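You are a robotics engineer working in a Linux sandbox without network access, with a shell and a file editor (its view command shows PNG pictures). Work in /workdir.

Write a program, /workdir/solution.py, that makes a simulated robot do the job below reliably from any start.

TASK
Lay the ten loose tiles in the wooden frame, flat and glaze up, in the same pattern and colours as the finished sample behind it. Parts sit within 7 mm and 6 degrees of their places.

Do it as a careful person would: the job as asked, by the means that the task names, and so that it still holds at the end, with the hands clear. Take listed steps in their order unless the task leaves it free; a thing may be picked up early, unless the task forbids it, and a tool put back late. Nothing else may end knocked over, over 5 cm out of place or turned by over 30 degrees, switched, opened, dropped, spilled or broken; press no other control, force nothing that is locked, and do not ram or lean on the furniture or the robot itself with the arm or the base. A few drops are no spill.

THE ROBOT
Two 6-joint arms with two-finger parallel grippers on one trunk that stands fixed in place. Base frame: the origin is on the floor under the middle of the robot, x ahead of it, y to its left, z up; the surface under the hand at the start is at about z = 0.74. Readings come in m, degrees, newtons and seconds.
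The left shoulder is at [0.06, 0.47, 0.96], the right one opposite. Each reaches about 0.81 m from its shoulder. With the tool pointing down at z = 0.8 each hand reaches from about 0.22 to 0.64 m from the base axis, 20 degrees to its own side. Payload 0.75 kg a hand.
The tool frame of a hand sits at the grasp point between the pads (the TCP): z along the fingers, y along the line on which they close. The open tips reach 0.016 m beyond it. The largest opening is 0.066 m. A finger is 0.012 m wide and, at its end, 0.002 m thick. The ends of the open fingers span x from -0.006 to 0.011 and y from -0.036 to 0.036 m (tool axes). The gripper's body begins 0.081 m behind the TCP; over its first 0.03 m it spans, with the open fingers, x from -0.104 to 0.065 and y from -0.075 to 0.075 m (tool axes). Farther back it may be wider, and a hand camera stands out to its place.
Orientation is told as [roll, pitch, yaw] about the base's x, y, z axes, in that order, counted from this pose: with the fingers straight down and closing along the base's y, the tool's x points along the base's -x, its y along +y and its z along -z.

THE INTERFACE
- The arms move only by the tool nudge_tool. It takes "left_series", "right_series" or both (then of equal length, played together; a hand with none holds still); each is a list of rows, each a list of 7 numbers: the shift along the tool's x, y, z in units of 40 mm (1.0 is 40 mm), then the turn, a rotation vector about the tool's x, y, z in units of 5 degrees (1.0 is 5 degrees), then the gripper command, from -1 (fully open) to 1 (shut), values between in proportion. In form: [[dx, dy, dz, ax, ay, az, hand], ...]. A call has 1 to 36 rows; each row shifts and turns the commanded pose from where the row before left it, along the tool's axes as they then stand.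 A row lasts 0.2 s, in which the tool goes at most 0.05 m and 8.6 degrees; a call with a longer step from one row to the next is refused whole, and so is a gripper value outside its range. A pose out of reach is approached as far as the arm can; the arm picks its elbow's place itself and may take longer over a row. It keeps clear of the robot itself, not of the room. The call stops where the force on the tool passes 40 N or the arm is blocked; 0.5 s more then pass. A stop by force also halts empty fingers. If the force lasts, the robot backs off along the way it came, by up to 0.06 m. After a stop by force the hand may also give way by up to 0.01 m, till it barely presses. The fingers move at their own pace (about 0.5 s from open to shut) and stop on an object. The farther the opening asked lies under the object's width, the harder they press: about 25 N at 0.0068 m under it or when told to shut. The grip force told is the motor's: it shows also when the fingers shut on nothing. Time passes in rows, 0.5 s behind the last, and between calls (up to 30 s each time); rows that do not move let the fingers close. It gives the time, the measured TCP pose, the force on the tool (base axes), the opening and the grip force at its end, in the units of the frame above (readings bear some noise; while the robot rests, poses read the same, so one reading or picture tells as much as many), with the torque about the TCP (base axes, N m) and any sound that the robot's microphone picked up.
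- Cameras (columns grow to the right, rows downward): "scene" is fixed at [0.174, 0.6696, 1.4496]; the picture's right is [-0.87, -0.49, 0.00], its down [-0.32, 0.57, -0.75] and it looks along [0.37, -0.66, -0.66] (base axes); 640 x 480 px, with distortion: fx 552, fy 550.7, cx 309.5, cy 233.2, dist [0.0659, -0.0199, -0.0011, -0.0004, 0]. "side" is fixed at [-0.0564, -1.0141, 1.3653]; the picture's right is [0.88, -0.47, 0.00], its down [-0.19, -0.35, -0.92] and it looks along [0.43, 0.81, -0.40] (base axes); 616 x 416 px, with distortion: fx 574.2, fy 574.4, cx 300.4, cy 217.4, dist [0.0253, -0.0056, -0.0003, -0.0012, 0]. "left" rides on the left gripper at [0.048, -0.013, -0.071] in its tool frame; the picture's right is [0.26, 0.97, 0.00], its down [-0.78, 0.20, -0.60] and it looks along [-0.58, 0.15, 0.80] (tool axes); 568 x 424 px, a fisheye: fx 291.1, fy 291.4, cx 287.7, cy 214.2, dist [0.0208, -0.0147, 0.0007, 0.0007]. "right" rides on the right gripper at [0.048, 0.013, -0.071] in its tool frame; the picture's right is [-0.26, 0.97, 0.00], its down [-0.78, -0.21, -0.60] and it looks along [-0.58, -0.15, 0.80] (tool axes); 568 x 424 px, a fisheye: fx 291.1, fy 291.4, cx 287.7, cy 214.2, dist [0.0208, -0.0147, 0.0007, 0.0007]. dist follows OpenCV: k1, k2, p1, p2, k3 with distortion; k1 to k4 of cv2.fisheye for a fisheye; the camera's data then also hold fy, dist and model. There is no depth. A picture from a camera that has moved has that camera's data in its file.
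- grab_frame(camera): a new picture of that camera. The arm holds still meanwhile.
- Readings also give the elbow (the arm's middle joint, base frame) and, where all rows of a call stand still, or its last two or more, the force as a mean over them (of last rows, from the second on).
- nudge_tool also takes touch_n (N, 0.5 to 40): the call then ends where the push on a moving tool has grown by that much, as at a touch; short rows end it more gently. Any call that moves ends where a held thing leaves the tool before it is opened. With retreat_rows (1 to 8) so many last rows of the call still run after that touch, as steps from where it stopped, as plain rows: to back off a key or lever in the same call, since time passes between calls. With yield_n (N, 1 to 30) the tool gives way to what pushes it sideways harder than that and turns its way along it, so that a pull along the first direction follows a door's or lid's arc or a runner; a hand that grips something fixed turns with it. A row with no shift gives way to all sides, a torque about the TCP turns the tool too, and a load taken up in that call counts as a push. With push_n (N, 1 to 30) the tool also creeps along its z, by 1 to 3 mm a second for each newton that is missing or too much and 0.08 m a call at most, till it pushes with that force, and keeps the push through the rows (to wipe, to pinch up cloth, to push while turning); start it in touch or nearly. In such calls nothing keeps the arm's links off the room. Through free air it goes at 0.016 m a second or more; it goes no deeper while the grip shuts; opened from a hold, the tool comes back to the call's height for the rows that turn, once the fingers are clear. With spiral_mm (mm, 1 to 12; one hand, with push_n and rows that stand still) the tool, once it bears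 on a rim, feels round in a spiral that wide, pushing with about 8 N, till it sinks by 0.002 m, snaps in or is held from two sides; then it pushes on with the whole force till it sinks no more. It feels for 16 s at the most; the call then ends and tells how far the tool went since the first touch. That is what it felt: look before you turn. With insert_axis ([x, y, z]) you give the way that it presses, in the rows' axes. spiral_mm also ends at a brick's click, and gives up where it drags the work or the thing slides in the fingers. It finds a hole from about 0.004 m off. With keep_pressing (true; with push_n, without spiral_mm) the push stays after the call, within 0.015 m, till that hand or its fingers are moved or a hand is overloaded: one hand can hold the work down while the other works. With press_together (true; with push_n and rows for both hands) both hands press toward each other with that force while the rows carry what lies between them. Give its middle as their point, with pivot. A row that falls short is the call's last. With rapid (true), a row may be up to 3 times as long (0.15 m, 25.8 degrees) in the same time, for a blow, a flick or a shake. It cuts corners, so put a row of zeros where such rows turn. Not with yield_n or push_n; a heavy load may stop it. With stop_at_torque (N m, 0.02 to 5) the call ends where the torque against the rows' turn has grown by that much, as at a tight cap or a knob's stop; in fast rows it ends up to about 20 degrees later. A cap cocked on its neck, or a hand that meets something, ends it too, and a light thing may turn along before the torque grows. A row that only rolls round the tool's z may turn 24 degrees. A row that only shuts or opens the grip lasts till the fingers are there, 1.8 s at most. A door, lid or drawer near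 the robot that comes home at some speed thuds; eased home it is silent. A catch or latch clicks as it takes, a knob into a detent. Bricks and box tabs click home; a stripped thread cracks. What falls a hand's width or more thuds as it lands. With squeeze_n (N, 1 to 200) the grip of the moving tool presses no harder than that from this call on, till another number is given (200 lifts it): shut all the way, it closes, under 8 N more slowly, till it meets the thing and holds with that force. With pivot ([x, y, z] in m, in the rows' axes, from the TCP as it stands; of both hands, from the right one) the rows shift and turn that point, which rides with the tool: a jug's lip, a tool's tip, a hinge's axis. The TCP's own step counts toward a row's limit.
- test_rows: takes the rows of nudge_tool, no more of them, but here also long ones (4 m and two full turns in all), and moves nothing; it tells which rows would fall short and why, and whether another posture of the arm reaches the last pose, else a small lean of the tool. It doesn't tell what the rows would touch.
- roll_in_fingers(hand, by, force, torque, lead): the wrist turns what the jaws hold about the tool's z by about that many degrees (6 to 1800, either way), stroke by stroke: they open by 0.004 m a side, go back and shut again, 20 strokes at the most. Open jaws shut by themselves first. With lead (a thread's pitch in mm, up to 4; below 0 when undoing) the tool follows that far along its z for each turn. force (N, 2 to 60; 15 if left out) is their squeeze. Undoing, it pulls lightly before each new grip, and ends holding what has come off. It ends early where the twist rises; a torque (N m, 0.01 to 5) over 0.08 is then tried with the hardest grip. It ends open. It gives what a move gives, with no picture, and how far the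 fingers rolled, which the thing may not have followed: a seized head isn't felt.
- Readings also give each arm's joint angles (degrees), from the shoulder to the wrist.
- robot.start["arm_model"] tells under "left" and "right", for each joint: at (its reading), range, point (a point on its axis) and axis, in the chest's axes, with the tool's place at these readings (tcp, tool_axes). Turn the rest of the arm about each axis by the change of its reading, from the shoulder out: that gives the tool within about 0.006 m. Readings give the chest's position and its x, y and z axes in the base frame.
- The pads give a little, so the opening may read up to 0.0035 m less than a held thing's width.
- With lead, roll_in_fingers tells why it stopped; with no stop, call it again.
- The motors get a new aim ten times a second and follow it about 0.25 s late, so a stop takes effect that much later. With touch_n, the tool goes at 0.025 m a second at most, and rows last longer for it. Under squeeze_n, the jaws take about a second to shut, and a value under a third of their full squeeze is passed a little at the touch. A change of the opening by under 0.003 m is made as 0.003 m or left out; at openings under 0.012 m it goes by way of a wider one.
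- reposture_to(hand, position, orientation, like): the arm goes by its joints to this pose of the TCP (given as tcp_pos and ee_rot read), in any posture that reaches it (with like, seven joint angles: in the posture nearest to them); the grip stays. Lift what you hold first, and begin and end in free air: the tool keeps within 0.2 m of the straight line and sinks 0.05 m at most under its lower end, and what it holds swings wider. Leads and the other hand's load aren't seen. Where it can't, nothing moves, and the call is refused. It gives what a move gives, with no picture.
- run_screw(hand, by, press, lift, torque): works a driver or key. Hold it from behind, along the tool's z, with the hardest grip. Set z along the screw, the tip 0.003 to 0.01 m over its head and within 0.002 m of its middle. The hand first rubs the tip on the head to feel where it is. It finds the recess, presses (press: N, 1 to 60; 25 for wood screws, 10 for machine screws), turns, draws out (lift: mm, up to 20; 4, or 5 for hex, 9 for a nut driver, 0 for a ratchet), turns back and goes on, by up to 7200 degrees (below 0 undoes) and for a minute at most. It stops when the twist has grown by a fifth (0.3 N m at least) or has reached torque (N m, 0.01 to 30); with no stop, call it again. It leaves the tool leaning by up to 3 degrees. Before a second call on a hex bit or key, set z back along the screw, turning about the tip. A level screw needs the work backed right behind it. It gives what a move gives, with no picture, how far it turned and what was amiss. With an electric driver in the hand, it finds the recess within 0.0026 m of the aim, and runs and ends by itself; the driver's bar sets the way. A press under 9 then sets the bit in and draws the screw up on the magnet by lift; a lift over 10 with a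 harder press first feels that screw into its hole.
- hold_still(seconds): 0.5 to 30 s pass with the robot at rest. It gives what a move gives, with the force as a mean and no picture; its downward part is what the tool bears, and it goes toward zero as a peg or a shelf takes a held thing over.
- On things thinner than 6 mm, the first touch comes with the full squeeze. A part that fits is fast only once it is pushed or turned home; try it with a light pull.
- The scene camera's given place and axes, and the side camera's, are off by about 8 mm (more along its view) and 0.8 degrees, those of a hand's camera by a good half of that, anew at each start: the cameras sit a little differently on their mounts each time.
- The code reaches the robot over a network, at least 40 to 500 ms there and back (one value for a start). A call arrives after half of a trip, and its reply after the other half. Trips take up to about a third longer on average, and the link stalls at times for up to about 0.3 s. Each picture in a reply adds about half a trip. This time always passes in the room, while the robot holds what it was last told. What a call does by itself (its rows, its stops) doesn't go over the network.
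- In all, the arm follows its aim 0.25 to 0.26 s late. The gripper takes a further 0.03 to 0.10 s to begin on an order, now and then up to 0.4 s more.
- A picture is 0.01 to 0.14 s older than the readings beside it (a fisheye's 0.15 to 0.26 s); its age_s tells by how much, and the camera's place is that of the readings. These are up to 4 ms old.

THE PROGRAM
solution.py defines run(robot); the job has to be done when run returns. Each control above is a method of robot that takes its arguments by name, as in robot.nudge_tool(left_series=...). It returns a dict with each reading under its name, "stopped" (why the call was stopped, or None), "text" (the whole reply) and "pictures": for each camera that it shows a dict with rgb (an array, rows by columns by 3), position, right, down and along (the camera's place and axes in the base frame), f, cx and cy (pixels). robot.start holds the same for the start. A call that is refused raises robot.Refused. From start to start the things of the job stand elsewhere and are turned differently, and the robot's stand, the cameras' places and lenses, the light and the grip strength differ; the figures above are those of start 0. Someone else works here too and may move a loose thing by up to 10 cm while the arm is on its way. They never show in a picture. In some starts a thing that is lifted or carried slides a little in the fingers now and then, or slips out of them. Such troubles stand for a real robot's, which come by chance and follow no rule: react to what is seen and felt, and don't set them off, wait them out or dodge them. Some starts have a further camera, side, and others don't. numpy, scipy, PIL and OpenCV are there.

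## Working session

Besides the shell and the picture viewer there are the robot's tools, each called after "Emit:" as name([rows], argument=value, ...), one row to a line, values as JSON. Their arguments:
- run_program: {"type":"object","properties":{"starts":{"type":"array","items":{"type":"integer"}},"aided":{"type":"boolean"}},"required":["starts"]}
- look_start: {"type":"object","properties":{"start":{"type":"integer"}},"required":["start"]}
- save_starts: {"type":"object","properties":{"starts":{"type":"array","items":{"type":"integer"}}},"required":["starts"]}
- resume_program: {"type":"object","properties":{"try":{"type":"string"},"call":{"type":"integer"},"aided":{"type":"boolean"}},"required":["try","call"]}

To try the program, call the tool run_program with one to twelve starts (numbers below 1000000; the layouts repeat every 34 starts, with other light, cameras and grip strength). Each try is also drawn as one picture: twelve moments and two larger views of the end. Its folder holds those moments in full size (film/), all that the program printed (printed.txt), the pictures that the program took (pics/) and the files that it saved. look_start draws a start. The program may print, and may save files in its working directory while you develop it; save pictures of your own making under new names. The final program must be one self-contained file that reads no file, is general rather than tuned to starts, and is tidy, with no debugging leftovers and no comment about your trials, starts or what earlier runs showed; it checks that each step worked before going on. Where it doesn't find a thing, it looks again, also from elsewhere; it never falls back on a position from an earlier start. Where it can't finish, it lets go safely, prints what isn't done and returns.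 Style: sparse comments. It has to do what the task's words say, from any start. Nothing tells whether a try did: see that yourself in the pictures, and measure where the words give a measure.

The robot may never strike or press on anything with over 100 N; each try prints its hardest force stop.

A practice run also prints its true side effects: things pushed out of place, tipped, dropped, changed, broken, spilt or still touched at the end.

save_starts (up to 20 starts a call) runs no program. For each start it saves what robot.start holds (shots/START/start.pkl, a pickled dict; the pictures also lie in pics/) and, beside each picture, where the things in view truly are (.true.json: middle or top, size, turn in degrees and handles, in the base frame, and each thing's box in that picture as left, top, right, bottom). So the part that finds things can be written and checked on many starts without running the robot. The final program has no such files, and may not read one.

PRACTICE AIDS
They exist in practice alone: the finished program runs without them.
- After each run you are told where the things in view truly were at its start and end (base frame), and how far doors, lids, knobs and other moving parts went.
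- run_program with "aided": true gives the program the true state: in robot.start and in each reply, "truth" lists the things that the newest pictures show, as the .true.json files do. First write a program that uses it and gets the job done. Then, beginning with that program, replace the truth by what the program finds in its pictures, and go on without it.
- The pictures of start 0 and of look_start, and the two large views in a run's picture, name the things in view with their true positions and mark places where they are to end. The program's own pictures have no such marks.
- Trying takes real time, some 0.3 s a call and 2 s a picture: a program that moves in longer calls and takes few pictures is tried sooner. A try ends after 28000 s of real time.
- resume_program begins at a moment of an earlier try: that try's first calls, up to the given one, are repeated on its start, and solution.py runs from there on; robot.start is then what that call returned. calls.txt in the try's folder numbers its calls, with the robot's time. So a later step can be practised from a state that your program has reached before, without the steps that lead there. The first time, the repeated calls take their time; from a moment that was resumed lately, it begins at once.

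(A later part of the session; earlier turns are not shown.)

```bash
cd /workdir/dev && cat p6_plan.py
```

```text
Grasp = collections.namedtuple("Grasp", "cost arm tile point axes opening")
Push = collections.namedtuple("Push", "cost arm tile contact normal way end axes standoff")
Landing = collections.namedtuple("Landing", "cost place R lined")

ROOM = 0.0019
PACK = 0.0024
ABREAST = 0.04
STEEPEST = 47 * DEG
SLACK = 0.003
MARGINS = (0.003, 0.0015, 0.0)


@functools.cache
def shoves(cells):
    """Straight pushes with one point, in a tile's axes: contacts, normals, ways, and the tile's pose after each mm."""
    half = Tile(np.zeros(3), 0, "white", cells).half
    rays = []
    for k, slant in itertools.product(range(4), np.arange(-20, 21, 10) * DEG):
        normal, along = heading(k * np.pi / 2), heading((k + 1) * np.pi / 2)
        n = int((np.abs(along) @ half - 0.0065) / 0.003)
        rays += [(along * 0.003 * i - normal * half, normal, heading(k * np.pi / 2 + slant)) for i in range(-n, n + 1)]
    contacts, normals, ways = map(np.array, zip(*rays))
    gyration = 0.5 * half @ half
    shift, spin, poses = np.zeros_like(ways), np.zeros(len(ways)), []
    for _ in range(23):
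        lever, normal = (np.einsum("nij,nj->ni", about_z(spin), v) for v in (contacts, normals))
        inertia = gyration + (lever ** 2).sum(1)
        step = (gyration * ways + lever * (lever * ways).sum(1)[:, None]) / inertia[:, None]
        shift, spin = shift + 0.001 * step, spin + 0.001 * np.cross(lever, ways)[:, 2] / inertia
        poses.append(np.c_[shift, spin, (step * normal).sum(1) > np.cos(30 * DEG) * np.linalg.norm(step, axis=1)])
    poses = np.stack(poses, 1)
    return contacts, normals, ways, poses[..., :3], poses[..., 3], np.logical_and.accumulate(poses[..., 4] > 0, axis=1)


def nose(R, depth, normal):
    """Where the shut fingers meet a tile's side, level from TIP, with TIP that deep under the tile's top."""
    points = hand_points(0) @ R.T
    low = points[points[:, 2] < max(depth - 0.0005, 0.001)]
    return low[low @ normal > (low @ normal).max() - 0.0007].mean(0) * LEVEL


def far_grip(tile):
    """How far behind its middle a tile may be gripped."""
    return 0.034 if tile.cells == 2 else 0.011


def push_cost(short):
    return np.minimum(short / 0.003, 1 + short / 0.02)


def cheapest(options, surcharge):
    """The option that costs least with its surcharge, which is reckoned only as needed; None if there is none."""
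    best, least = None, np.inf
    for option in sorted(options, key=lambda option: option.cost):
        if option.cost < least and (cost := option.cost + surcharge(option)) < least:
            best, least = option._replace(cost=cost), cost
    return best


class Planner:
    """Chooses grasps, places to let go and pushes, within the arms' reach and clear of other things."""

    def __init__(self, world, arms, slots):
        self.world, self.arms, self.slots, self.arm = world, arms, slots, None
        self.rng = np.random.default_rng(0)
        self.assign()

    def shortfall(self, arm, slot):
        """How far short of its slot this arm would have to let a tile go."""
        frame, shorts = self.world.frame, np.arange(0, 0.3, 0.002)
        best = shorts[-1]
        for azimuth in frame.yaw + slot.yaw + np.arange(0, 6, slot.cells * np.pi / 2):
            tips = frame.place(slot.middle - np.outer(shorts, [1, 0, 0])) - heading(azimuth) * far_grip(slot)
            best = shorts[arm.spare(tips, leaning(azimuth, STEEPEST)) > SLACK].min(initial=best)
        return best

    def assign(self):
        """Give each slot a tile, and order the slots so that the arm nearest the hardest one packs away from itself."""
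        tiles, frame = self.world.tiles, self.world.frame
        nearest = [np.argmin([np.linalg.norm(arm.shoulder - tile.p) for arm in self.arms]) for tile in tiles]
        short = np.array([[self.shortfall(arm, slot) for arm in self.arms] for slot in self.slots])
        other = np.array([[100 * (slot.cells != tile.cells) + 10 * (slot.colour != tile.colour)
                           + 0.05 * np.linalg.norm(frame.place(slot.middle) - tile.p) ** 2 for tile in tiles] for slot in self.slots])
        for i, j in zip(*linear_sum_assignment(short[:, nearest] + other)):
            self.slots[i].tile = tiles[j]
        waiting, self.slots = [self.slots[i] for i in np.argsort(-short.min(1), kind="stable")], []
        self.packing = np.array([[1, 0, 0], [0, -1 if waiting[0].middle[1] > 0 else 1, 0]])
        while waiting:
            self.slots.append(next(slot for slot in waiting
                                   if not any(slot.borders(other, way) for other in waiting for way in self.packing)))
            waiting.remove(self.slots[-1])

    def rooms(self, slot, place):
        """Places round this one for a slot's tile, and how far it stays from each nearby wall there."""
        frame, steps = self.world.frame, np.arange(-0.008, 0.0081, 0.0005)
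        places = place + np.c_[grid(steps, steps), np.zeros(len(steps) ** 2)] @ frame.R.T
        rims = places[:, None] + slot.tile.rim @ about_z(frame.yaw + slot.yaw).T - UP * 0.003
        walls = self.world.walls(slot.tile, FLOOR_Z)
        return places, gaps(rims, [box for box, gap in zip(walls, gaps(rims[len(rims) // 2], walls)) if gap.min() < 0.014]).min(-1)

    def berth(self, slot):
        """The place to lower a slot's tile into that best keeps off its neighbours, and the room left there."""
        middle = self.world.frame.place(slot.middle)
        places, room = self.rooms(slot, middle)
        best = ((np.exp(-room / 0.00055) + 0.3 * np.exp(-room / 0.002)).sum(0) + 1200 * ((places - middle) ** 2).sum(1)).argmin()
        return places[best], room[:, best].min(initial=0.01)

    def home(self, slot):
        """A slot's middle, packed toward the tiles laid before so as to leave room for those to come."""
        ways = [way for way in self.packing if any(slot.borders(other, -way) for other in self.slots)]
        return self.world.frame.place(slot.middle + sum(way * min(self.play(slot, way) - 0.001, PACK) for way in ways))

    def snug(self, arm, slot, landing, hold):
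        """The landing after sliding the lowered tile toward its home, as far as room and reach allow."""
        frame, home = self.world.frame, self.home(slot)
        if not landing.lined or np.linalg.norm(home - landing.place) > ABREAST:
            return landing
        places, room = self.rooms(slot, landing.place)
        short = np.abs((places - home) @ frame.R).sum(1) + 0.3 * np.linalg.norm(places - landing.place, axis=1)
        short += 3 * np.maximum(0.0004 - room, 0).sum(0) + (arm.spare(places - landing.R @ hold[0] + UP * 0.005, landing.R) < 0.001)
        return landing._replace(place=places[short.argmin()])

    def lack(self, arm, tile, places, yaws):
        """How much reach and finger room this arm lacks to grasp a tile that lies flat at these poses."""
        boxes, best = self.world.walls(tile, BOARD_Z), np.full(len(places), np.inf)
        for way in np.arange(0, 6, tile.period):
            spins = about_z(yaws + way)
            tips, R = places - spins[:, :, 0] * far_grip(tile), spins @ leaning(0, STEEPEST)
            lack = np.maximum(SLACK + 0.005 - arm.spare(tips, R), 0)
            near = lack < 0.02
            room = clearance(tips[near, None] + hand_points(0.061, 0.005) @ R[near].transpose(0, 2, 1), boxes)
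            lack[near] += 3 * np.maximum(0.004 - room, 0)
            best = np.minimum(best, lack + 0.03 * ~near)
        return best

    def spots(self, slot):
        """Where a slot's tile may be let go, with the cost of finishing from there: in its slot, short of it, or for the other arm."""
        world, frame, tile = self.world, self.world.frame, slot.tile
        (berth, room), shorts = self.berth(slot), np.arange(0, 0.16, 0.002)
        line, yaw = berth - np.outer(shorts, frame.R[:, 0]), frame.yaw + slot.yaw
        free = clearance(line[:, None] + tile.rim @ about_z(yaw).T, world.walls(tile, FLOOR_Z)) > min(room, 0.0015) - 0.0012
        free = np.logical_and.accumulate(free | (shorts == 0))
        places, yaws, costs, lined = line[free], np.full(free.sum(), yaw), push_cost(shorts[free]), free.sum()
        aside = grid(np.arange(-0.09, 0.07, 0.02), np.arange(-0.33, 0.34, 0.02))
        aside = frame.place(np.c_[aside, np.zeros(len(aside))])
        aside[:, 2] = world.level(aside) + THICK / 2
        for yaw, level in itertools.product(frame.yaw + np.arange(0, tile.period, np.pi / 2), (BOARD_Z, FLOOR_Z)):
            rims = aside[:, None] + tile.rim @ about_z(yaw).T
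            free = (world.level(rims) == level).all(1) & (clearance(rims, world.walls(tile, level)) > 0.004)
            free &= gaps(rims - UP * 0.02, world.walls(tile, level)[1:]).min(axis=(0, 2)) > 0.012
            places, yaws, costs = np.r_[places, aside[free]], np.r_[yaws, [yaw] * free.sum()], np.r_[costs, [12] * free.sum()]
        for arm in self.arms:
            onward = 2.6 + push_cost(self.shortfall(arm, slot)) + np.linalg.norm(places - berth, axis=1)
            better = np.flatnonzero(onward < costs)
            if len(better):
                better = better[self.lack(arm, tile, places[better], yaws[better]) == 0]
                costs[better] = onward[better]
        return places, yaws, costs, lined

    def landing(self, arm, tile, hold, spots, now, slack):
        """The best of the spots that the arm reaches with the tile held so, turning little from the tool axes now."""
        places, yaws, costs, lined = spots
        options = []
        for way in np.arange(0, 6, tile.period):
            R = about_z(yaws + way) @ hold[1].T
            spare = arm.spare(places - R @ hold[0] + UP * 0.005, R)
            swing = np.arccos(np.clip(((R * now).sum((1, 2)) - 1) / 2, -1, 1))
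            cost = costs + 0.1 * swing + 0.5 * np.clip(1 - spare / 0.025, 0, 1) + np.where(spare < slack, np.inf, 0)
            options.append(Landing(cost.min(), places[cost.argmin()], R[cost.argmin()], cost.argmin() < lined))
        return min(options, key=lambda option: option.cost)

    def grasps(self, tile, margin):
        boxes = self.world.boxes(tile)
        backs = np.array([0, 0.4, 0.7, 1] if tile.cells == 2 else [0, 0.5, 1]) * far_grip(tile)
        backs = backs if tile.flat else np.r_[backs, -backs[1:], 1.3 * backs[-1]]
        leans = np.linspace(23 * DEG, STEEPEST, 5)
        for arm, way, lean, back in itertools.product(self.arms, np.arange(0, 6, tile.period), leans, backs):
            point, axes = UP * max(0.003 - margin, 0) * 0.7 - heading(way) * back, leaning(way, lean)
            tip, R = tile.place(point), tile.R @ axes
            spare = arm.spare(tip, R)
            if spare < SLACK:
                continue
            rooms = clearance(tip + np.array([hand_points(o) for o in (WIDTH, 0.057, 0.061, OPEN)]) @ R.T, boxes)
            room, opening = max((min(room, rooms[0], (o - WIDTH) / 2, 0.004), o) for room, o in zip(rooms[1:], (0.057, 0.061, OPEN)))
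            if room >= margin:
                cost = (0.2 * ((lean - 32 * DEG) / (15 * DEG)) ** 2 + 0.3 * (back / far_grip(tile)) ** 2 + 300 * (0.004 - room)
                        + 0.3 * max(1 - spare / 0.025, 0) + 10 * (OPEN - opening))
                yield Grasp(cost, arm, tile, point, axes, opening)

    def transfer(self, slot, margin):
        """The grasp from which the tile gets into its slot most easily."""
        tile, spots = slot.tile, self.spots(slot)

        def landing(grasp):
            return self.landing(grasp.arm, tile, (-grasp.point @ grasp.axes, grasp.axes.T), spots, tile.R @ grasp.axes, SLACK)

        def strain(grasp):
            _, place, R, _ = landing(grasp)
            return (grasp.arm.strain(tile.place(grasp.point), tile.R @ grasp.axes)
                    + grasp.arm.strain(place + R @ (grasp.point @ grasp.axes) + UP * 0.005, R))

        return cheapest([grasp._replace(cost=grasp.cost + landing(grasp).cost + self.jitter(slot))
                         for grasp in self.grasps(tile, margin)], strain)

    def jitter(self, slot):
        """Varies the choice once a slot has taken many tries."""
        return 0.1 * max(slot.tries - 4, 0) * self.rng.random()

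    def stance(self, tile, contact, normal, way, length, margin):
        """The best way for shut fingers to make this push, given in the tile's axes, or None."""
        boxes, options = self.world.boxes(tile), []
        depth = 0.0026 + 0.7 * margin
        touch = tile.place(contact + UP * THICK / 2) - UP * depth
        normal, direction = heading(bearing(tile.R @ normal)), heading(bearing(tile.R @ way))
        for arm, swing, lean in itertools.product(self.arms, np.arange(-75, 76, 25) * DEG, np.array([5, 15, 26, 37, 47, 54]) * DEG):
            R = leaning(bearing(touch - arm.shoulder) + swing, lean)
            if arm.spare(touch + direction * length, R) < SLACK - 0.012:
                continue
            shallow, ahead, deep = (nose(R, depth + d, normal) for d in (-0.0015, 0, 0.0015))
            track = touch - ahead + np.outer([-0.007, -0.004, -0.002, length / 2, length], direction)
            spare = arm.spare(track, R).min()
            if spare < SLACK:
                continue
            rooms = clearance(track[:, None] + hand_points(0) @ R.T, boxes)
            room, standoff = max((min(rooms[i:].min(), standoff, 0.004), standoff) for i, standoff in enumerate((0.007, 0.004, 0.002)))
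            if room >= margin:
                cost = (80 * np.linalg.norm(deep - shallow) + 300 * (0.004 - room)
                        + 0.4 * max(1 - spare / 0.04, 0) + 0.4 * (lean > STEEPEST)
                        + (0.2 * np.linalg.norm(turn_of(R @ arm.pose()[1].T)) if arm is self.arm else 0.5 + 0.1 * abs(swing)))
                end = self.world.frame.local(touch + direction * length)
                options.append(Push(cost, arm, tile, tile.local(touch), normal @ tile.R, direction @ tile.R, end, R, standoff))
        return cheapest(options, lambda push: push.arm.strain(touch, push.axes))

    def shove(self, tile, error, margin, care=1.0):
        """The push that most lessens error(places, yaws) without running the tile into anything; less care lets it rub along."""
        contacts, normals, ways, shifts, spins, sticks = shoves(tile.cells)
        now = error(tile.p[None], np.array([tile.yaw]))[0]
        steps = np.array([1, 2, 3, 4, 5, 7, 9, 11, 13, 16, 19, 22])
        places, yaws = tile.place(shifts[:, steps]), tile.yaw + spins[:, steps]
        walls, outline = self.world.walls(tile, tile.p[2] - THICK / 2), tile.rim[::5] - UP * 0.02
        walls = [box for box, gap in zip(walls, gaps(tile.place(tile.rim), walls)) if gap.min() < 0.04]
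        room = clearance(places.reshape(-1, 1, 3) + outline @ about_z(yaws.ravel()).transpose(0, 2, 1), walls).reshape(yaws.shape)
        squeeze = np.maximum.accumulate(np.maximum(min(clearance(tile.place(outline), walls), 0) - room, 0), axis=1)
        cost = error(places.reshape(-1, 3), yaws.ravel()).reshape(yaws.shape) + 2 * care * squeeze + 0.00002 * steps
        cost = np.where(sticks[:, steps] & (squeeze < 0.0025), cost, np.inf) + 0.01 * (1 - (ways * normals).sum(1))[:, None]
        refused = []
        for i, j in zip(*np.unravel_index(np.argsort(cost, axis=None), cost.shape)):
            if cost[i, j] > now - care * min(0.25 * now, 0.004) or len(refused) > 30:
                return None
            length = 0.001 * (steps[j] + 1)
            if not any(np.linalg.norm(contacts[i] - contact) < 0.007 and length > 0.6 * other for contact, other in refused):
                push = self.stance(tile, contacts[i], normals[i], ways[i], length, margin)
                if push:
                    return push
                refused.append((contacts[i], length))
        return None

    def play(self, slot, way):
        """How far a slot's tile can go that way before its row is packed against the rail."""
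        beyond = [self.play(other, way) + PITCH - WIDTH for other in self.slots if slot.borders(other, way)]
        return min(beyond, default=FRAME_IN - (CELLS * PITCH - PITCH + WIDTH) / 2)

    def widen(self, slot, berth, margin):
        """A push that moves a laid neighbour out of a slot that is too tight."""
        frame, options = self.world.frame, []
        middle = frame.local(berth)
        for axis in (0, 1):
            faces, found = [FRAME_IN - sign * middle[axis] for sign in (1, -1)], []
            for sign, other in itertools.product((1, -1), self.slots):
                way = sign * np.eye(3)[axis]
                if other.done and slot.borders(other, way):
                    rim = frame.local(other.tile.place(other.tile.rim))
                    face = ((rim - middle) @ way)[np.abs(rim - middle)[:, 1 - axis] < slot.half[1 - axis] + 0.002].min(initial=1)
                    gain = (other.middle - middle) @ way - other.half[axis] + min(self.play(other, way), 0.004) - face
                    faces.append(face)
                    found += [(gain, other.tile, way)] * (slot.widened.count(other.tile) < 2)
            lack = ROOM + slot.half[axis] - min(faces)
            options += [(min(gain, 2 * lack + 0.002), tile, way) for gain, tile, way in found if lack > 0]
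        for gain, tile, way in sorted(options, key=lambda option: -option[0]):
            if gain < 0.0012:
                break
            normal = np.round(way @ frame.R.T @ tile.R)
            across = np.cross(UP, normal)
            within = np.abs(np.cross(UP, way)) @ slot.half
            for edge in (0.011, 0.018, 0.025):
                aside = np.clip(0, *(tile.local(berth) @ across + np.array([edge - within, within - edge])))
                push = self.stance(tile, across * aside - normal * tile.half, normal, normal, gain + 0.0005, margin)
                if push:
                    slot.widened.append(tile)
                    return push
        return None

    def downhill(self, tile, goal, extra, margin):
        """A push on the raised side of a propped tile, on to the goal and that much farther, as far as there is room."""
        normals = [heading(k * np.pi / 2) for k in range(4)]
        normals.sort(key=lambda normal: tile.R[2] @ (normal * tile.half) - 0.5 * np.clip(tile.local(goal) @ normal, -0.01, 0.01))
        for normal in normals[:2]:
            way, front = heading(bearing(tile.R @ normal)), tile.rim[tile.rim @ normal > (tile.rim @ normal).max() - 1e-6]
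            runs = np.linspace(0, np.clip((goal - tile.p) @ way, 0, 0.02) + extra, 20)
            room = clearance(tile.place(front) - UP * 0.02 + runs[:, None, None] * way, self.world.walls(tile, self.world.level(tile.p)))
            length = runs[np.logical_and.accumulate(room > min(room[0], 0) - 0.004)][-1]
            push = self.stance(tile, -normal * tile.half, normal, normal, length, margin)
            if push:
                return push
        return None

    def progress(self, slot, margin):
        """The grasp or push that brings a slot's tile nearer to its place, or None."""
        frame, tile = self.world.frame, slot.tile
        (berth, room), (off, turned) = self.berth(slot), self.world.misfit(slot)
        goal, care = self.home(slot) if off < ABREAST else berth, 1.0 if margin else 0.3

        def error(places, yaws):
            spin = np.abs(wrap(yaws - frame.yaw - slot.yaw, tile.period))
            return np.abs((places - goal) @ frame.R[:, :2]).sum(1) + 0.8 * care * spin * np.linalg.norm(tile.half)

        if room < ROOM and off > 0.02 and len(slot.widened) < 5 and (push := self.widen(slot, berth, margin)):
            return push
        if not tile.flat and off < 0.018 and turned < 15 * DEG and slot.tries % 5:
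            if push := self.downhill(tile, berth, 0.003 + turned * tile.half[0], margin):
                return push
        grasp = self.transfer(slot, margin)
        if tile.flat and tile.carrier is frame:
            cost = push_cost(error(tile.p[None], np.array([tile.yaw]))[0])
            if (grasp is None or cost < 2 + grasp.cost - self.jitter(slot)) and (push := self.shove(tile, error, margin, care)):
                return push
        return grasp

    def dislodge(self, slot, margin):
        """A push that makes a tile easier to grasp, or None; near its slot only one that makes it easy."""
        def lack(places, yaws):
            least = np.min([self.lack(arm, tile, places, yaws) for arm in self.arms], axis=0)
            return least if self.world.misfit(slot)[0] > ABREAST else 0.02 * (least > 0)

        tile = slot.tile
        return self.shove(tile, lack, margin) if tile.flat else self.downhill(tile, tile.p, 0.015, margin)

    def next_move(self, slot):
        """The move with the most room for the fingers; None if there is none, or no easy one for a tile that is nearly in place."""
        if self.world.seated(slot, *LOOSE):
            return self.progress(slot, MARGINS[0])
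        options = list(itertools.product((self.progress, self.dislodge), MARGINS))
        if slot.tries % 6 == 0:
            options.sort(key=lambda option: -option[1])
        return next(filter(None, (move(slot, margin) for move, margin in options)), None)
```

```bash
cd /workdir/dev && ls ../runs/041_start354/*.txt; ls ../runs/041_start354/s*.pkl | xargs -n1 basename | tr '\n' ' '; echo; cut -c1-200 ../runs/041_start354/log.txt | sed -n 1,150p
```

```text
../runs/041_start354/calls.txt
../runs/041_start354/log.txt
../runs/041_start354/moves.txt
../runs/041_start354/printed.txt
../runs/041_start354/replies.txt
s018.pkl s034.pkl s038.pkl s053.pkl s059.pkl s065.pkl s073.pkl s079.pkl s087.pkl s094.pkl s100.pkl s104.pkl s110.pkl s116.pkl s122.pkl s130.pkl s136.pkl s142.pkl s150.pkl s156.pkl s162.pkl s170.pkl s176.pkl s180.pkl s205.pkl s217.pkl s229.pkl s239.pkl s249.pkl s261.pkl s272.pkl s284.pkl s311.pkl s352.pkl s381.pkl s392.pkl s403.pkl s415.pkl s446.pkl s458.pkl s470.pkl s481.pkl s493.pkl s519.pkl s530.pkl s542.pkl s556.pkl s566.pkl s578.pkl s588.pkl s600.pkl s612.pkl s643.pkl s655.pkl s667.pkl s693.pkl s704.pkl s727.pkl s737.pkl s749.pkl s779.pkl s817.pkl s829.pkl s840.pkl s844.pkl 
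[5 9s]   stock 10 of 10 readings 1
[7 14s]   look l fit 0.75 tip [-89.7, 280.0, 159.2]
[7 14s]   stock 10 of 10 readings 1
[9 19s]   look l fit 0.83 tip [-70.0, 81.1, 114.1]
[9 19s]   stock 10 of 10 readings 2
[11 24s]   look l fit 0.81 tip [-58.2, 223.6, 75.8]
[11 24s]   stock 10 of 11 readings 2
[14 34s]   look r fit 0.72 tip [-87.2, -246.2, 158.4]
[14 34s]   stock 10 of 11 readings 2
[16 38s]   look r fit 0.73 tip [-74.5, -88.1, 111.8]
[16 38s]   stock 10 of 11 readings 3
[18 44s]   look r fit 0.74 tip [-62.2, -213.8, 76.7]
[18 44s]   stock 10 of 11 readings 3
[18 44s] SURVEY frame [599.3, 30.2, 764.0] -0.07 readings 3 
   W2#0(5.0,-236.8,-7.0 y87.9 t0.0 fit0.87/10) true+(0.0,1.8,0.0 y0.1 t0)[2.   0.09 0.   0.02] 
   G2#1(6.0,235.7,-7.0 y88.3 t0.0 fit0.60/6) true+(-1.0,-0.7,0.0 y0.7 t0)[0.36 0.17 2.   0.03] 
   W2#2(90.7,235.3,-7.0 y87.3 t0.0 fit0.65/7) true+(-0.7,-0.3,0.0 y-0.3 t0)[2.   0.09 0.   0.  ] 
   G2#3(90.3,-237.9,-7.0 y91.8 t0.0 fit0.68/6) true+(-0.3,2.9,0.0 y0.2 t0)[0.36 0.   2.   0.  ] 
   B1#4(49.7,-352.8,-7.0 y2.9 t0.0 fit0.00/0) true+(0.3,2.8,0.0 y0.1 t0)[0.36 0.   0.   2.  ] 
   W2#5(-89.6,-220.7,-7.0 y65.4 t0.0 fit0.71/11) true+(0.6,1.7,0.0 y-0.4 t0)[2.   0.02 0.   0.02] 
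   Y1#6(44.7,359.5,-7.0 y54.4 t0.0 fit0.58/3) true+(-0.7,-1.5,0.0 y0.6 t0)[0.36 2.   0.   0.02] 
   B1#7(-44.3,352.6,-7.0 y4.1 t0.0 fit0.27/3) true+(-0.7,-2.6,0.0 y0.9 t0)[0.36 0.   0.   2.  ] 
   G2#8(-80.4,235.8,-7.0 y93.2 t0.0 fit0.52/4) true+(0.4,-0.8,0.0 y-0.2 t0)[0.36 0.   2.   0.  ] 
   Y1#9(-45.1,-352.5,-7.0 y84.9 t0.0 fit0.00/0) true+(0.1,2.5,0.0 y-0.9 t0)[0.36 2.   0.   0.  ]
[18 44s] left err [-0.05, 0.58, -0.68, 0.36, -2.59, -0.69] [4.1, 1.4, 0.29] [0.09, 0.17, 0.01] [4.91, 21.37, 2.95] [-11.72, 1.0, 1.94] origin [1.64, 16.53, 0.0]
[18 44s] right err [0.39, 0.46, -0.16, -1.67, -1.7, -1.09] [0.5, -2.59, 1.05] [0.34, -0.42, -0.02] [2.86, 18.32, 1.72] [-5.44, 2.15, 4.0] origin [3.58, 21.26, 0.0]
[18 44s] 
   the yellow tile at row 1, column 1 <- Y1#6 
   the white tile at row 2, column 1 <- W2#2 
   the white tile at row 1, column 2 <- W2#0 
   the blue tile at row 1, column 3 <- B1#4 
   the yellow tile at row 1, column 4 <- Y1#9 
   the green tile at row 2, column 3 <- G2#3 
   the green tile at row 3, column 2 <- G2#1 
   the green tile at row 4, column 1 <- G2#8 
   the blue tile at row 4, column 3 <- B1#7 
   the white tile at row 3, column 4 <- W2#5
[18 44s] PICK left Y1#6(44.7,359.5,-7.0 y54.4 t0.0 fit0.58/3) true+(-0.7,-1.5,0.0 y0.6 t0) az-35 lean47 cost 2.9 pt [0.0, 11.0, 0.0] open 66.0
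[21 55s]   look l fit 0.72 tip [35.8, 367.8, 37.6] Y1#6(45.1,360.6,-7.0 y55.1 t0.0 fit0.56/18) true+(-1.1,-2.6,0.0 y-0.1 t0)
[25 59s]   look l fit 0.66 tip [36.3, 367.1, -7.6] Y1#6(45.7,360.0,-7.0 y54.9 t0.0 fit0.32/12) true+(-1.7,-2.0,0.0 y0.1 t0)
[28 62s]   look l fit 0.77 tip [36.4, 368.8, 34.5] Y1#6(45.8,362.4,36.1 y54.5 t2.6 fit0.53/6) true+(-0.8,-2.4,-0.1 y0.5 t3)
[28 62s] SET the yellow tile at row 1, column 1 slot [78.0, 78.0, 5.0] hold [-8.65, 0.19, 7.47] gap 49.0
[29 67s] STOP stopped in row 13 (left hand): the held thing left the tool; the commanded pose is now the measured one
[29 67s] UPSET stopped in row 13 (left hand): the held thing left the tool; the commanded pose is now the measured one
[29 67s]   misfit [287.9, 35.5]
[29 67s] RECOVER
[31 68s]   look l fit 0.67 tip [43.9, 98.2, 47.9]
[31 68s] SEARCH Y1#6(41.3,99.5,0.0 y54.6 t2.6 fit0.53/6)LOST true+(1.7,65.5,-2.0 y17.4 t13)
[34 76s]   look l fit 0.65 tip [-75.2, 149.9, 134.6]
[34 76s]   -> Y1#6(44.5,168.1,-7.0 y71.4 t0.0 fit0.53/6) true+(-1.5,-3.1,5.0 y0.6 t13)
[34 76s] PICK left Y1#6(44.5,168.1,-7.0 y71.4 t0.0 fit0.53/6) true+(-1.5,-3.1,5.0 y0.6 t13) az-18 lean47 cost 3.33 pt [0.0, 5.5, 0.0] open 66.0
[36 81s]   look l fit 0.66 tip [40.7, 170.9, 41.8] Y1#6(36.7,167.7,-1.2 y74.6 t5.2 PROP fit0.33/20) true+(6.3,-2.7,-0.8 y-2.6 t13)
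[36 81s] UPSET the tile lies otherwise than thought
[36 81s] RECOVER
[38 83s]   look l fit 0.70 tip [41.0, 170.6, 42.1]
[38 83s] PICK left Y1#6(36.8,167.7,-1.2 y74.6 t5.2 PROP fit0.30/20) true+(6.2,-2.7,-0.8 y-2.6 t13) az-12 lean42 cost 2.93 pt [0.0, 5.5, 0.0] open 66.0
[40 85s]   look l fit 0.66 tip [29.7, 168.3, 37.6] Y1#6(35.8,168.5,-0.6 y73.4 t5.1 PROP fit0.31/18) true+(7.2,-3.5,-1.4 y-1.4 t13)
[46 91s]   look l fit 0.55 tip [32.2, 170.2, 0.3] Y1#6(33.8,169.3,-2.3 y72.8 t4.3 PROP fit0.21/15) true+(9.2,-4.3,0.3 y-0.8 t13)
[49 93s] UPSET something has moved
[49 93s]   look l fit 0.53 tip [28.8, 171.1, -2.6] Y1#6(33.5,168.1,-4.3 y71.7 t7.6 PROP fit0.14/12)LOST true+(9.5,-3.1,2.3 y0.3 t13)
[49 93s] RECOVER
[51 95s]   look l fit 0.71 tip [26.8, 171.2, 37.8]
[51 95s] SEARCH Y1#6(33.2,168.3,-4.3 y71.8 t7.6 PROP fit0.14/12)LOST true+(9.8,-3.3,2.3 y0.2 t13)
[53 98s]   look l fit 0.78 tip [-41.3, 193.0, 136.1]
[53 98s]   -> Y1#6(43.5,165.8,-7.0 y71.9 t0.0 fit0.38/19) true+(-0.5,-0.8,5.0 y0.1 t13)
[53 98s] PICK left Y1#6(43.5,165.8,-7.0 y71.9 t0.0 fit0.38/19) true+(-0.5,-0.8,5.0 y0.1 t13) az-18 lean47 cost 3.4 pt [0.0, 5.5, 0.0] open 66.0
[55 104s] UPSET something has moved
[55 104s]   look l fit 0.66 tip [37.8, 168.5, 36.6] Y1#6(44.3,163.6,-7.0 y71.9 t0.0 fit0.11/19)LOST true+(-1.3,1.4,5.0 y0.1 t13)
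[55 104s] RECOVER
[57 106s]   look l fit 0.73 tip [38.7, 168.1, 38.3]
[57 106s] SEARCH Y1#6(44.4,163.7,-7.0 y71.9 t0.0 fit0.11/19)LOST true+(-1.4,1.3,5.0 y0.1 t13)
[59 109s]   look l fit 0.79 tip [-49.5, 193.6, 135.1]
[59 109s]   -> Y1#6(43.6,165.8,-7.0 y73.8 t0.0 fit0.39/18) true+(-0.6,-0.8,5.0 y-1.8 t13)
[59 109s] PICK left Y1#6(43.6,165.8,-7.0 y73.8 t0.0 fit0.39/18) true+(-0.6,-0.8,5.0 y-1.8 t13) az-16 lean47 cost 3.54 pt [0.0, 0.0, 0.0] open 61.0
[61 115s] UPSET something has moved
[61 115s]   look l fit 0.68 tip [42.2, 165.6, 35.7] Y1#6(44.3,164.7,-7.0 y72.9 t0.0 fit0.17/20)LOST true+(-1.3,0.3,5.0 y-0.9 t13)
[61 115s] RECOVER
[63 117s]   look l fit 0.71 tip [43.7, 167.3, 38.5]
[63 117s] SEARCH Y1#6(44.2,164.5,-7.0 y72.9 t0.0 fit0.17/20)LOST true+(-1.2,0.5,5.0 y-0.9 t13)
[65 120s]   look l fit 0.77 tip [-48.1, 196.8, 133.1]
[65 120s]   -> Y1#6(43.4,165.8,-7.0 y73.3 t0.0 fit0.37/12) true+(-0.4,-0.8,5.0 y-1.3 t13)
[65 120s] PICK left Y1#6(43.4,165.8,-7.0 y73.3 t0.0 fit0.37/12) true+(-0.4,-0.8,5.0 y-1.3 t13) az-16 lean41 cost 3.64 pt [0.0, 5.5, 0.0] open 66.0
[67 126s] UPSET something has moved
[67 126s]   look l fit 0.64 tip [38.3, 168.6, 38.6] Y1#6(43.5,164.7,-7.0 y72.9 t0.0 fit0.17/20)LOST true+(-0.5,0.3,5.0 y-0.9 t13)
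[67 126s] RECOVER
[69 127s]   look l fit 0.68 tip [38.5, 169.1, 38.1]
[69 127s] SEARCH Y1#6(43.5,164.8,-7.0 y72.9 t0.0 fit0.17/20)LOST true+(-0.5,0.2,5.0 y-0.9 t13)
[71 131s]   look l fit 0.77 tip [-39.3, 192.0, 135.1]
[73 137s]   look l fit 0.83 tip [7.7, 228.2, 115.7]
[73 137s]   -> Y1#6(43.6,165.3,-7.0 y70.4 t0.0 fit0.43/20) true+(-0.6,-0.3,5.0 y1.6 t13)
[73 137s] PICK left Y1#6(43.6,165.3,-7.0 y70.4 t0.0 fit0.43/20) true+(-0.6,-0.3,5.0 y1.6 t13) az-19 lean41 cost 3.44 pt [0.0, 5.5, 0.0] open 66.0
[75 142s] UPSET something has moved
[75 142s]   look l fit 0.64 tip [38.5, 166.7, 38.1] Y1#6(43.6,164.1,-7.0 y72.1 t0.0 fit0.13/20)LOST true+(-0.6,0.9,5.0 y-0.1 t13)
[75 142s] RECOVER
[77 144s]   look l fit 0.72 tip [39.8, 166.2, 41.1]
[77 144s] SEARCH Y1#6(43.8,164.1,-7.0 y72.1 t0.0 fit0.13/20)LOST true+(-0.8,0.9,5.0 y-0.1 t13)
[79 147s]   look l fit 0.78 tip [-40.8, 192.4, 135.0]
[79 147s]   -> Y1#6(43.3,165.8,-7.0 y72.2 t0.0 fit0.41/19) true+(-0.3,-0.8,5.0 y-0.2 t13)
[79 147s] PICK left Y1#6(43.3,165.8,-7.0 y72.2 t0.0 fit0.41/19) true+(-0.3,-0.8,5.0 y-0.2 t13) az-17 lean41 cost 3.49 pt [0.0, 5.5, 0.0] open 66.0
[81 153s] UPSET something has moved
[81 153s]   look l fit 0.65 tip [37.1, 165.0, 36.8] Y1#6(43.7,164.8,-7.0 y72.9 t0.0 fit0.20/20)LOST true+(-0.7,0.2,5.0 y-0.9 t13)
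[81 153s] RECOVER
[83 154s]   look l fit 0.71 tip [39.1, 166.2, 40.7]
[83 154s] SEARCH Y1#6(44.0,164.9,-7.0 y72.9 t0.0 fit0.20/20)LOST true+(-1.0,0.1,5.0 y-0.9 t13)
[85 158s]   look l fit 0.77 tip [-38.9, 191.4, 135.2]
[87 163s]   look l fit 0.82 tip [6.7, 231.1, 114.0]
[87 163s]   -> Y1#6(43.6,165.7,-7.0 y71.0 t0.0 fit0.46/20) true+(-0.6,-0.7,5.0 y1.0 t13)
[87 163s] PICK left Y1#6(43.6,165.7,-7.0 y71.0 t0.0 fit0.46/20) true+(-0.6,-0.7,5.0 y1.0 t13) az-18 lean47 cost 3.44 pt [0.0, 5.5, 0.0] open 66.0
[90 176s] UPSET something has moved
[90 176s]   look l fit 0.67 tip [41.5, 166.5, 39.2] Y1#6(44.0,163.5,-7.0 y71.5 t0.0 fit0.13/20)LOST true+(-1.0,1.5,5.0 y0.5 t13)
[90 176s] RECOVER
[92 178s]   look l fit 0.73 tip [41.7, 166.5, 39.1]
[92 178s] SEARCH Y1#6(44.0,163.5,-7.0 y71.4 t0.0 fit0.13/20)LOST true+(-1.0,1.5,5.0 y0.6 t13)
[94 181s]   look l fit 0.78 tip [-47.4, 195.9, 135.7]
[94 181s]   -> Y1#6(43.5,165.7,-7.0 y72.3 t0.0 fit0.37/12) true+(-0.5,-0.7,5.0 y-0.3 t13)
[94 181s] PICK left Y1#6(43.5,165.7,-7.0 y72.3 t0.0 fit0.37/12) true+(-0.5,-0.7,5.0 y-0.3 t13) az-17 lean47 cost 3.65 pt [0.0, 5.5, 0.0] open 66.0
[96 186s] UPSET something has moved
[96 186s]   look l fit 0.67 tip [38.5, 165.5, 36.7] Y1#6(44.3,164.6,-7.0 y73.1 t0.0 fit0.15/20)LOST true+(-1.3,0.4,5.0 y-1.1 t13)
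[96 186s] RECOVER
[98 188s]   look l fit 0.71 tip [39.6, 166.1, 41.2]
[98 188s] SEARCH Y1#6(44.3,164.4,-7.0 y73.1 t0.0 fit0.15/20)LOST true+(-1.3,0.6,5.0 y-1.1 t13)
[100 192s]   look l fit 0.76 tip [-39.2, 191.5, 135.2]
[100 192s]   -> Y1#6(43.5,165.9,-7.0 y71.8 t0.0 fit0.40/19) true+(-0.5,-0.9,5.0 y0.2 t13)
[100 192s] PICK left Y1#6(43.5,165.9,-7.0 y71.8 t0.0 fit0.40/19) true+(-0.5,-0.9,5.0 y0.2 t13) az-18 lean47 cost 3.44 pt [0.0, 5.5, 0.0] open 66.0
[102 198s]   look l fit 0.65 tip [41.3, 167.7, 39.5] Y1#6(36.0,168.1,-1.0 y74.4 t5.2 PROP fit0.31/20) true+(7.0,-3.1,-1.0 y-2.4 t13)
[102 198s] UPSET the tile lies otherwise than thought
[102 198s] RECOVER
[104 200s]   look l fit 0.71 tip [41.7, 167.5, 39.5]
[104 200s] PICK left Y1#6(36.2,168.1,-1.0 y74.4 t5.2 PROP fit0.31/20) true+(6.8,-3.1,-1.0 y-2.4 t13) az-13 lean42 cost 3.1 pt [0.0, 0.0, 0.0] open 66.0
[106 202s] UPSET something has moved
[106 202s]   look l fit 0.66 tip [36.7, 168.9, 37.3] Y1#6(36.4,168.3,-0.5 y73.7 t5.3 PROP fit0.30/20)LOST true+(6.6,-3.3,-1.5 y-1.7 t13)
[106 202s] RECOVER
[108 204s]   look l fit 0.70 tip [34.8, 170.8, 38.2]
[108 204s] SEARCH Y1#6(36.2,168.3,-0.5 y73.8 t5.3 PROP fit0.30/20)LOST true+(6.8,-3.3,-1.5 y-1.8 t13)
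[110 207s]   look l fit 0.77 tip [-47.4, 194.0, 136.1]
[110 207s]   -> Y1#6(43.5,165.7,-7.0 y71.8 t0.0 fit0.39/18) true+(-0.5,-0.7,5.0 y0.2 t13)
[110 207s] PICK left Y1#6(43.5,165.7,-7.0 y71.8 t0.0 fit0.39/18) true+(-0.5,-0.7,5.0 y0.2 t13) az-18 lean47 cost 3.54 pt [0.0, 5.5, 0.0] open 66.0
[112 213s] UPSET something has moved
[112 213s]   look l fit 0.66 tip [40.1, 166.9, 37.9] Y1#6(44.4,165.2,-7.0 y72.5 t0.0 fit0.14/20)LOST true+(-1.4,-0.2,5.0 y-0.5 t13)
[112 213s] RECOVER
[114 215s]   look l fit 0.71 tip [40.7, 166.1, 40.6]
[114 215s] SEARCH Y1#6(44.5,165.0,-7.0 y72.5 t0.0 fit0.14/20)LOST true+(-1.5,0.0,5.0 y-0.5 t13)
[116 219s]   look l fit 0.77 tip [-38.7, 191.2, 135.3]
[116 219s]   -> Y1#6(43.5,165.8,-7.0 y71.2 t0.0 fit0.37/19) true+(-0.5,-0.8,5.0 y0.8 t13)
[116 219s] PICK left Y1#6(43.5,165.8,-7.0 y71.2 t0.0 fit0.37/19) true+(-0.5,-0.8,5.0 y0.8 t13) az-18 lean47 cost 3.63 pt [0.0, 5.5, 0.0] open 66.0
[118 225s] UPSET something has moved
[118 225s]   look l fit 0.67 tip [40.2, 166.3, 39.6] Y1#6(44.1,164.1,-7.0 y72.2 t0.0 fit0.12/20)LOST true+(-1.1,0.9,5.0 y-0.2 t13)
[118 225s] RECOVER
[120 227s]   look l fit 0.71 tip [40.6, 166.0, 39.8]
[120 227s] SEARCH Y1#6(44.1,164.0,-7.0 y72.2 t0.0 fit0.12/20)LOST true+(-1.1,1.0,5.0 y-0.2 t13)
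```

```bash
cd /workdir/dev && cat pset.py pev.py && cat dbg.py && cat o_leave.py && cat insp.py && tail -5 build.sh
```

```text
"""collect fitted views with truly propped / flat tiles"""
from rp import *
from dbg import dump
def true_of(W,t,T,fr):
    c=[x for x in T if x['name']==('oblong tile' if t.cells==2 else 'square tile')]
    if not c or not fr: return None
    F=Frame(fr['centre'],wrap(fr['yaw']*DEG,np.pi/2))
    x=min(c,key=lambda x:np.linalg.norm(F.local(np.array(x['centre']))-W.frame.local(t.p)))
    p=W.frame.place(F.local(np.array(x['centre'])))
    return (p,x['yaw']*DEG-F.yaw+W.frame.yaw,x['tilt']) if np.linalg.norm(p-t.p)<0.02 else None
def one(run):
    out=[]; seen={}; rng=np.random.default_rng(0)
    for f in sorted(glob.glob('/workdir/runs/%s/l[0-9]*.pkl'%run)):
        n=int(f[-7:-4])
        if not os.path.exists(f.replace('/l','/p')): continue
        try: j,w,k,pic,T,fr=get(run,n)
        except Exception: continue
        W=j.world
        if not j.plan or j.held or not T or j.arm.tip[2]<0.79: continue
        W.frame.parts=Frame(np.zeros(3),0).parts
        C=[]
        for i,t in enumerate(W.tiles):
            x=true_of(W,t,T,fr)
            if x is None: continue
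            if x[2]>=3:
                key=(i,round(x[2]/2),round(x[0][0]*100),round(x[0][1]*100))
                if seen.get(key,0)<4: C.append((i,x,key))
            elif x[2]<1 and abs(x[0][2]-W.level(x[0])-0.005)<0.0015 and (t in w and rng.random()<0.08 or rng.random()<0.004): C.append((i,x,None))
        if not C: continue
        v=View(pic); j.stirred=[W.tiles[c[0]] for c in C]
        try:
            j.orient(v); root=j.sight(v)
        except Exception: continue
        found=[t.found for t in j.stirred]
        for t in j.stirred: t.found=False
        e=W.observe(v,root,[])
        for t,g in zip(j.stirred,found): t.found=g
        if not e or e.fit.mean()<0.5: continue
        for i,x,key in C:
            t=W.tiles[i]; P=x[0]+(t.rim+UP*0.005)@about_z(x[1]).T
            if v.shows(P).mean()<0.65 or np.linalg.norm(v.p-x[0])>0.3: continue
            if key: seen[key]=seen.get(key,0)+1
            out.append((run,n,i,x,v.p,v.R))
    return out
if __name__=='__main__':
    runs=[r.split('/')[-1] for g in sys.argv[1:] for r in sorted(glob.glob('/workdir/runs/'+g))]
    with mp.Pool(2) as P: R=sum(P.map(one,runs,1),[])
    pickle.dump(R,open('pset.pkl','wb'))
    t=np.array([r[3][2] for r in R]); print(len(R),np.histogram(t,[0,1,6,10,15,25,90])[0])
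from rp import *
R=pickle.load(open('pset.pkl','rb'))
def one(r):
    run,n,i,x,vp,vR=r
    j,w,k,pic,T,fr=get(run,n); W=j.world; W.frame.parts=Frame(np.zeros(3),0).parts
    v=View(pic); j.sight(v); v.p,v.R=vp,vR; t=W.tiles[i]; g=np.random.default_rng(n+i)
    t.p,t.R=x[0]+g.normal(size=3)*0.002,about_z(x[1]+g.normal()*2*DEG); W.lay(t)
    t0=time.process_time(); s=W.refit(v,t)
    return x[2],s,t.flat,np.linalg.norm((t.p-x[0])[:2])*1e3,(t.p-x[0])[2]*1e3,t.tilt/DEG-x[2],time.process_time()-t0
if __name__=='__main__':
    with mp.Pool(2) as P: E=np.array(P.map(one,R,8),float)
    np.save('pev_%s.npy'%sys.argv[1],E)
    for a,b in((0,1),(3,6),(6,10),(10,15),(15,90)):
        S=E[(E[:,0]>=a)&(E[:,0]<b)]; ok=S[:,1]>0
        good=ok&(S[:,3]<3)&(abs(S[:,5])<3.5)&(S[:,2]==(a==0))
        print(a,b,'n',len(S),'good',good.sum(),'lost',(~ok).sum(),'flat',(ok&(S[:,2]==1)).sum(),'badprop',(ok&~good&(S[:,2]==0)).sum(),'score>.6',(good&(S[:,1]>.6)).sum(),'cpu %.2f'%S[:,6].mean())
import numpy as np, cv2, pickle
class Rec:
    """logs calls"""
    def __init__(s,robot): s._r=robot; s.start=robot.start; s.Refused=robot.Refused; s.truth=robot.start.get('truth'); s.f=open('log.txt','w'); s.n=0; s.clock=0; s.g=open('replies.txt','w')
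    def __getattr__(s,k):
        if k.startswith('__'): raise AttributeError(k)
        fn=getattr(s._r,k)
        def call(**a):
            r=s.last=fn(**a); s.n+=1
            print('#%d'%s.n,k,{x:(len(y) if 'series' in x else y) for x,y in a.items()},'' if k=='grab_frame' else r.get('text','').replace('\n',' | '),file=s.g,flush=True)
            if r.get('truth'): s.truth=r['truth']
            if r.get('clock'): s.clock=r['clock']
            if r.get('stopped'): s.log('STOP',r['stopped'])
            for l in r.get('text','').split('\n'):
                if 'sound' in l.lower() or 'heard' in l.lower(): s.log('SOUND',l)
            return r
        return call
    def __getstate__(s): return {}
    def log(s,*a):
        print('[%d %.0fs]'%(s.n,s.clock),*[np.round(x.astype(float),1 if np.abs(x).max()>30 else 2).tolist() if isinstance(x,np.ndarray) else (round(float(x),2) if isinstance(x,(float,np.floating)) else x) for x in a],file=s.f,flush=True)
def overlay(view,e,name,k=1):
    im=cv2.resize(view.rgb.astype(np.uint8),None,fx=k,fy=k,interpolation=cv2.INTER_CUBIC)
    if e is not None and e.count:
        for p,f in zip(e.px,e.fit):
            cv2.circle(im,tuple(int(round(v*8)) for v in((p+.5)*k-.5)),10,(0,255,0) if f>0.3 else(255,0,0),-1,cv2.LINE_AA,3)
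    if name: cv2.imwrite(name,im[:,:,::-1],[cv2.IMWRITE_JPEG_QUALITY,85])
    return im

def dump(obj,path,G):
    class P(pickle.Pickler):
        def persistent_id(s,o):
            if isinstance(o,type) and o.__name__ in('Job','World','Planner','Arm','Friction','Body','Tile','Frame','Slot','View'): return o.__name__
            if isinstance(o,Rec): return 'robot'
            if isinstance(o,G['View']): return 'none'
            if isinstance(o,dict) and 'pictures' in o and o['pictures']: return ('state',{k:v for k,v in o.items() if k!='pictures'})
    with open(path,'wb') as f: P(f).dump(obj)
def undump(path,G,robot):
    class U(pickle.Unpickler):
        def persistent_load(s,k): return k[1] if isinstance(k,tuple) else robot if k=='robot' else None if k=='none' else G[k]
    return U(open(path,'rb')).load()
_berth, _snug, _set, _open, _insp = Planner.berth, Planner.snug, Job.set_down, Job.open_slots, Job.inspect
BAD = {'slot': None, 'seen': [], 'frozen': [], 'first': True}
def berth(self, slot):
    b, room = _berth(self, slot)
    return (b + BAD['off'], room) if BAD['slot'] is slot else (b, room)
def snug(self, arm, slot, landing, hold):
    return landing if BAD['slot'] is slot else _snug(self, arm, slot, landing, hold)
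def set_down(self, slot):
    plan, w = self.plan, self.world
    rng = BAD.setdefault('rng', np.random.default_rng(int(abs(self.arms[0].error[0]) * 1e9)))
    l = plan.landing(self.arm, self.held, self.hold, plan.spots(slot), self.arm.pose()[1], 0.0015)
    if slot in BAD['seen'] or not l.lined or l.cost > 0.9 or not BAD['first'] or len(BAD['frozen']) >= 3:
        return _set(self, slot)
    BAD['seen'].append(slot)
    if rng.random() > 0.4: return _set(self, slot)
    b = _berth(plan, slot)[0]; opts = []; over = rng.uniform(0.001, 0.0025)
    for k in range(4):
        way = heading(k * np.pi / 2)
        for d in np.arange(0.002, 0.010, 0.0005):
            if clearance(b + way * d + slot.tile.rim @ about_z(w.frame.yaw + slot.yaw).T - UP * 0.02, w.walls(slot.tile, FLOOR_Z)) < -over:
                opts.append(way * d); break
    if not opts: return _set(self, slot)
    BAD['slot'], BAD['off'] = slot, opts[rng.integers(len(opts))]
    self.robot.log('BAD', BAD['off'] * 1e3)
    try: _set(self, slot)
    finally: BAD['slot'] = None
    if w.misfit(slot)[0] < 0.009 and not slot.tile.flat: BAD['frozen'].append(slot)
def open_slots(self):
    _open(self)
    for slot in BAD['frozen']: slot.done = True
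    return [slot for slot in self.plan.slots if not slot.done]
def inspect(self):
    global INSPECTION
    keep = INSPECTION
    if BAD['first']:
        BAD['first'], BAD['frozen'] = False, []
        for tile in self.world.tiles: self.world.lay(tile)
        self.robot.log('FIRST')
        INSPECTION = keep + ((-0.11, 0.05, 0.86, 45, 25),)
    try: _insp(self)
    finally: INSPECTION = keep
Planner.berth, Planner.snug, Job.set_down, Job.open_slots, Job.inspect = berth, snug, set_down, open_slots, inspect
import sys,glob,re
tot=dict(P=0,miss=0,F=0,false=0)
for d in sorted(glob.glob('/workdir/runs/%s_start*'%sys.argv[1])):
    L=open(d+'/log.txt').read().split('\n'); out=[]
    for i,l in enumerate(L):
        if 'INSPECTED' in l:
            row=[]
            for t in L[i+1:i+11]:
                m=re.search(r'(\w\d#\d)\(.* t([\d.]+)( PROP)? fit([\d.]+)/(\d+)\)(LOST)? true\+\((.*) t(\d+)\)',t)
                if not m: row.append('?'); continue
                P=int(m[8])>=2; b=bool(m[3])
                tot['P' if P else 'F']+=1
                if P and not b: tot['miss']+=1
                if b and not P: tot['false']+=1
                if P or b or m[6]: row.append('%s%s%s(%s/%s)'%(m[1],' MISS' if P and not b else ' FALSE' if b and not P else '',' LOST' if m[6] else '',m[2],m[8]))
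            out.append(l.split()[0]+' '+' '.join(row))
    print(d[-8:],'BAD',sum('BAD' in l for l in L),' | '.join(out))
print(tot)
#!/bin/bash
cd /workdir/dev; python3 - "$@" <<'PY'
import sys
open('/workdir/solution.py','w').write('\n\n\n'.join(open(f).read().strip('\n') for f in sys.argv[1:])+'\n')
PY
```

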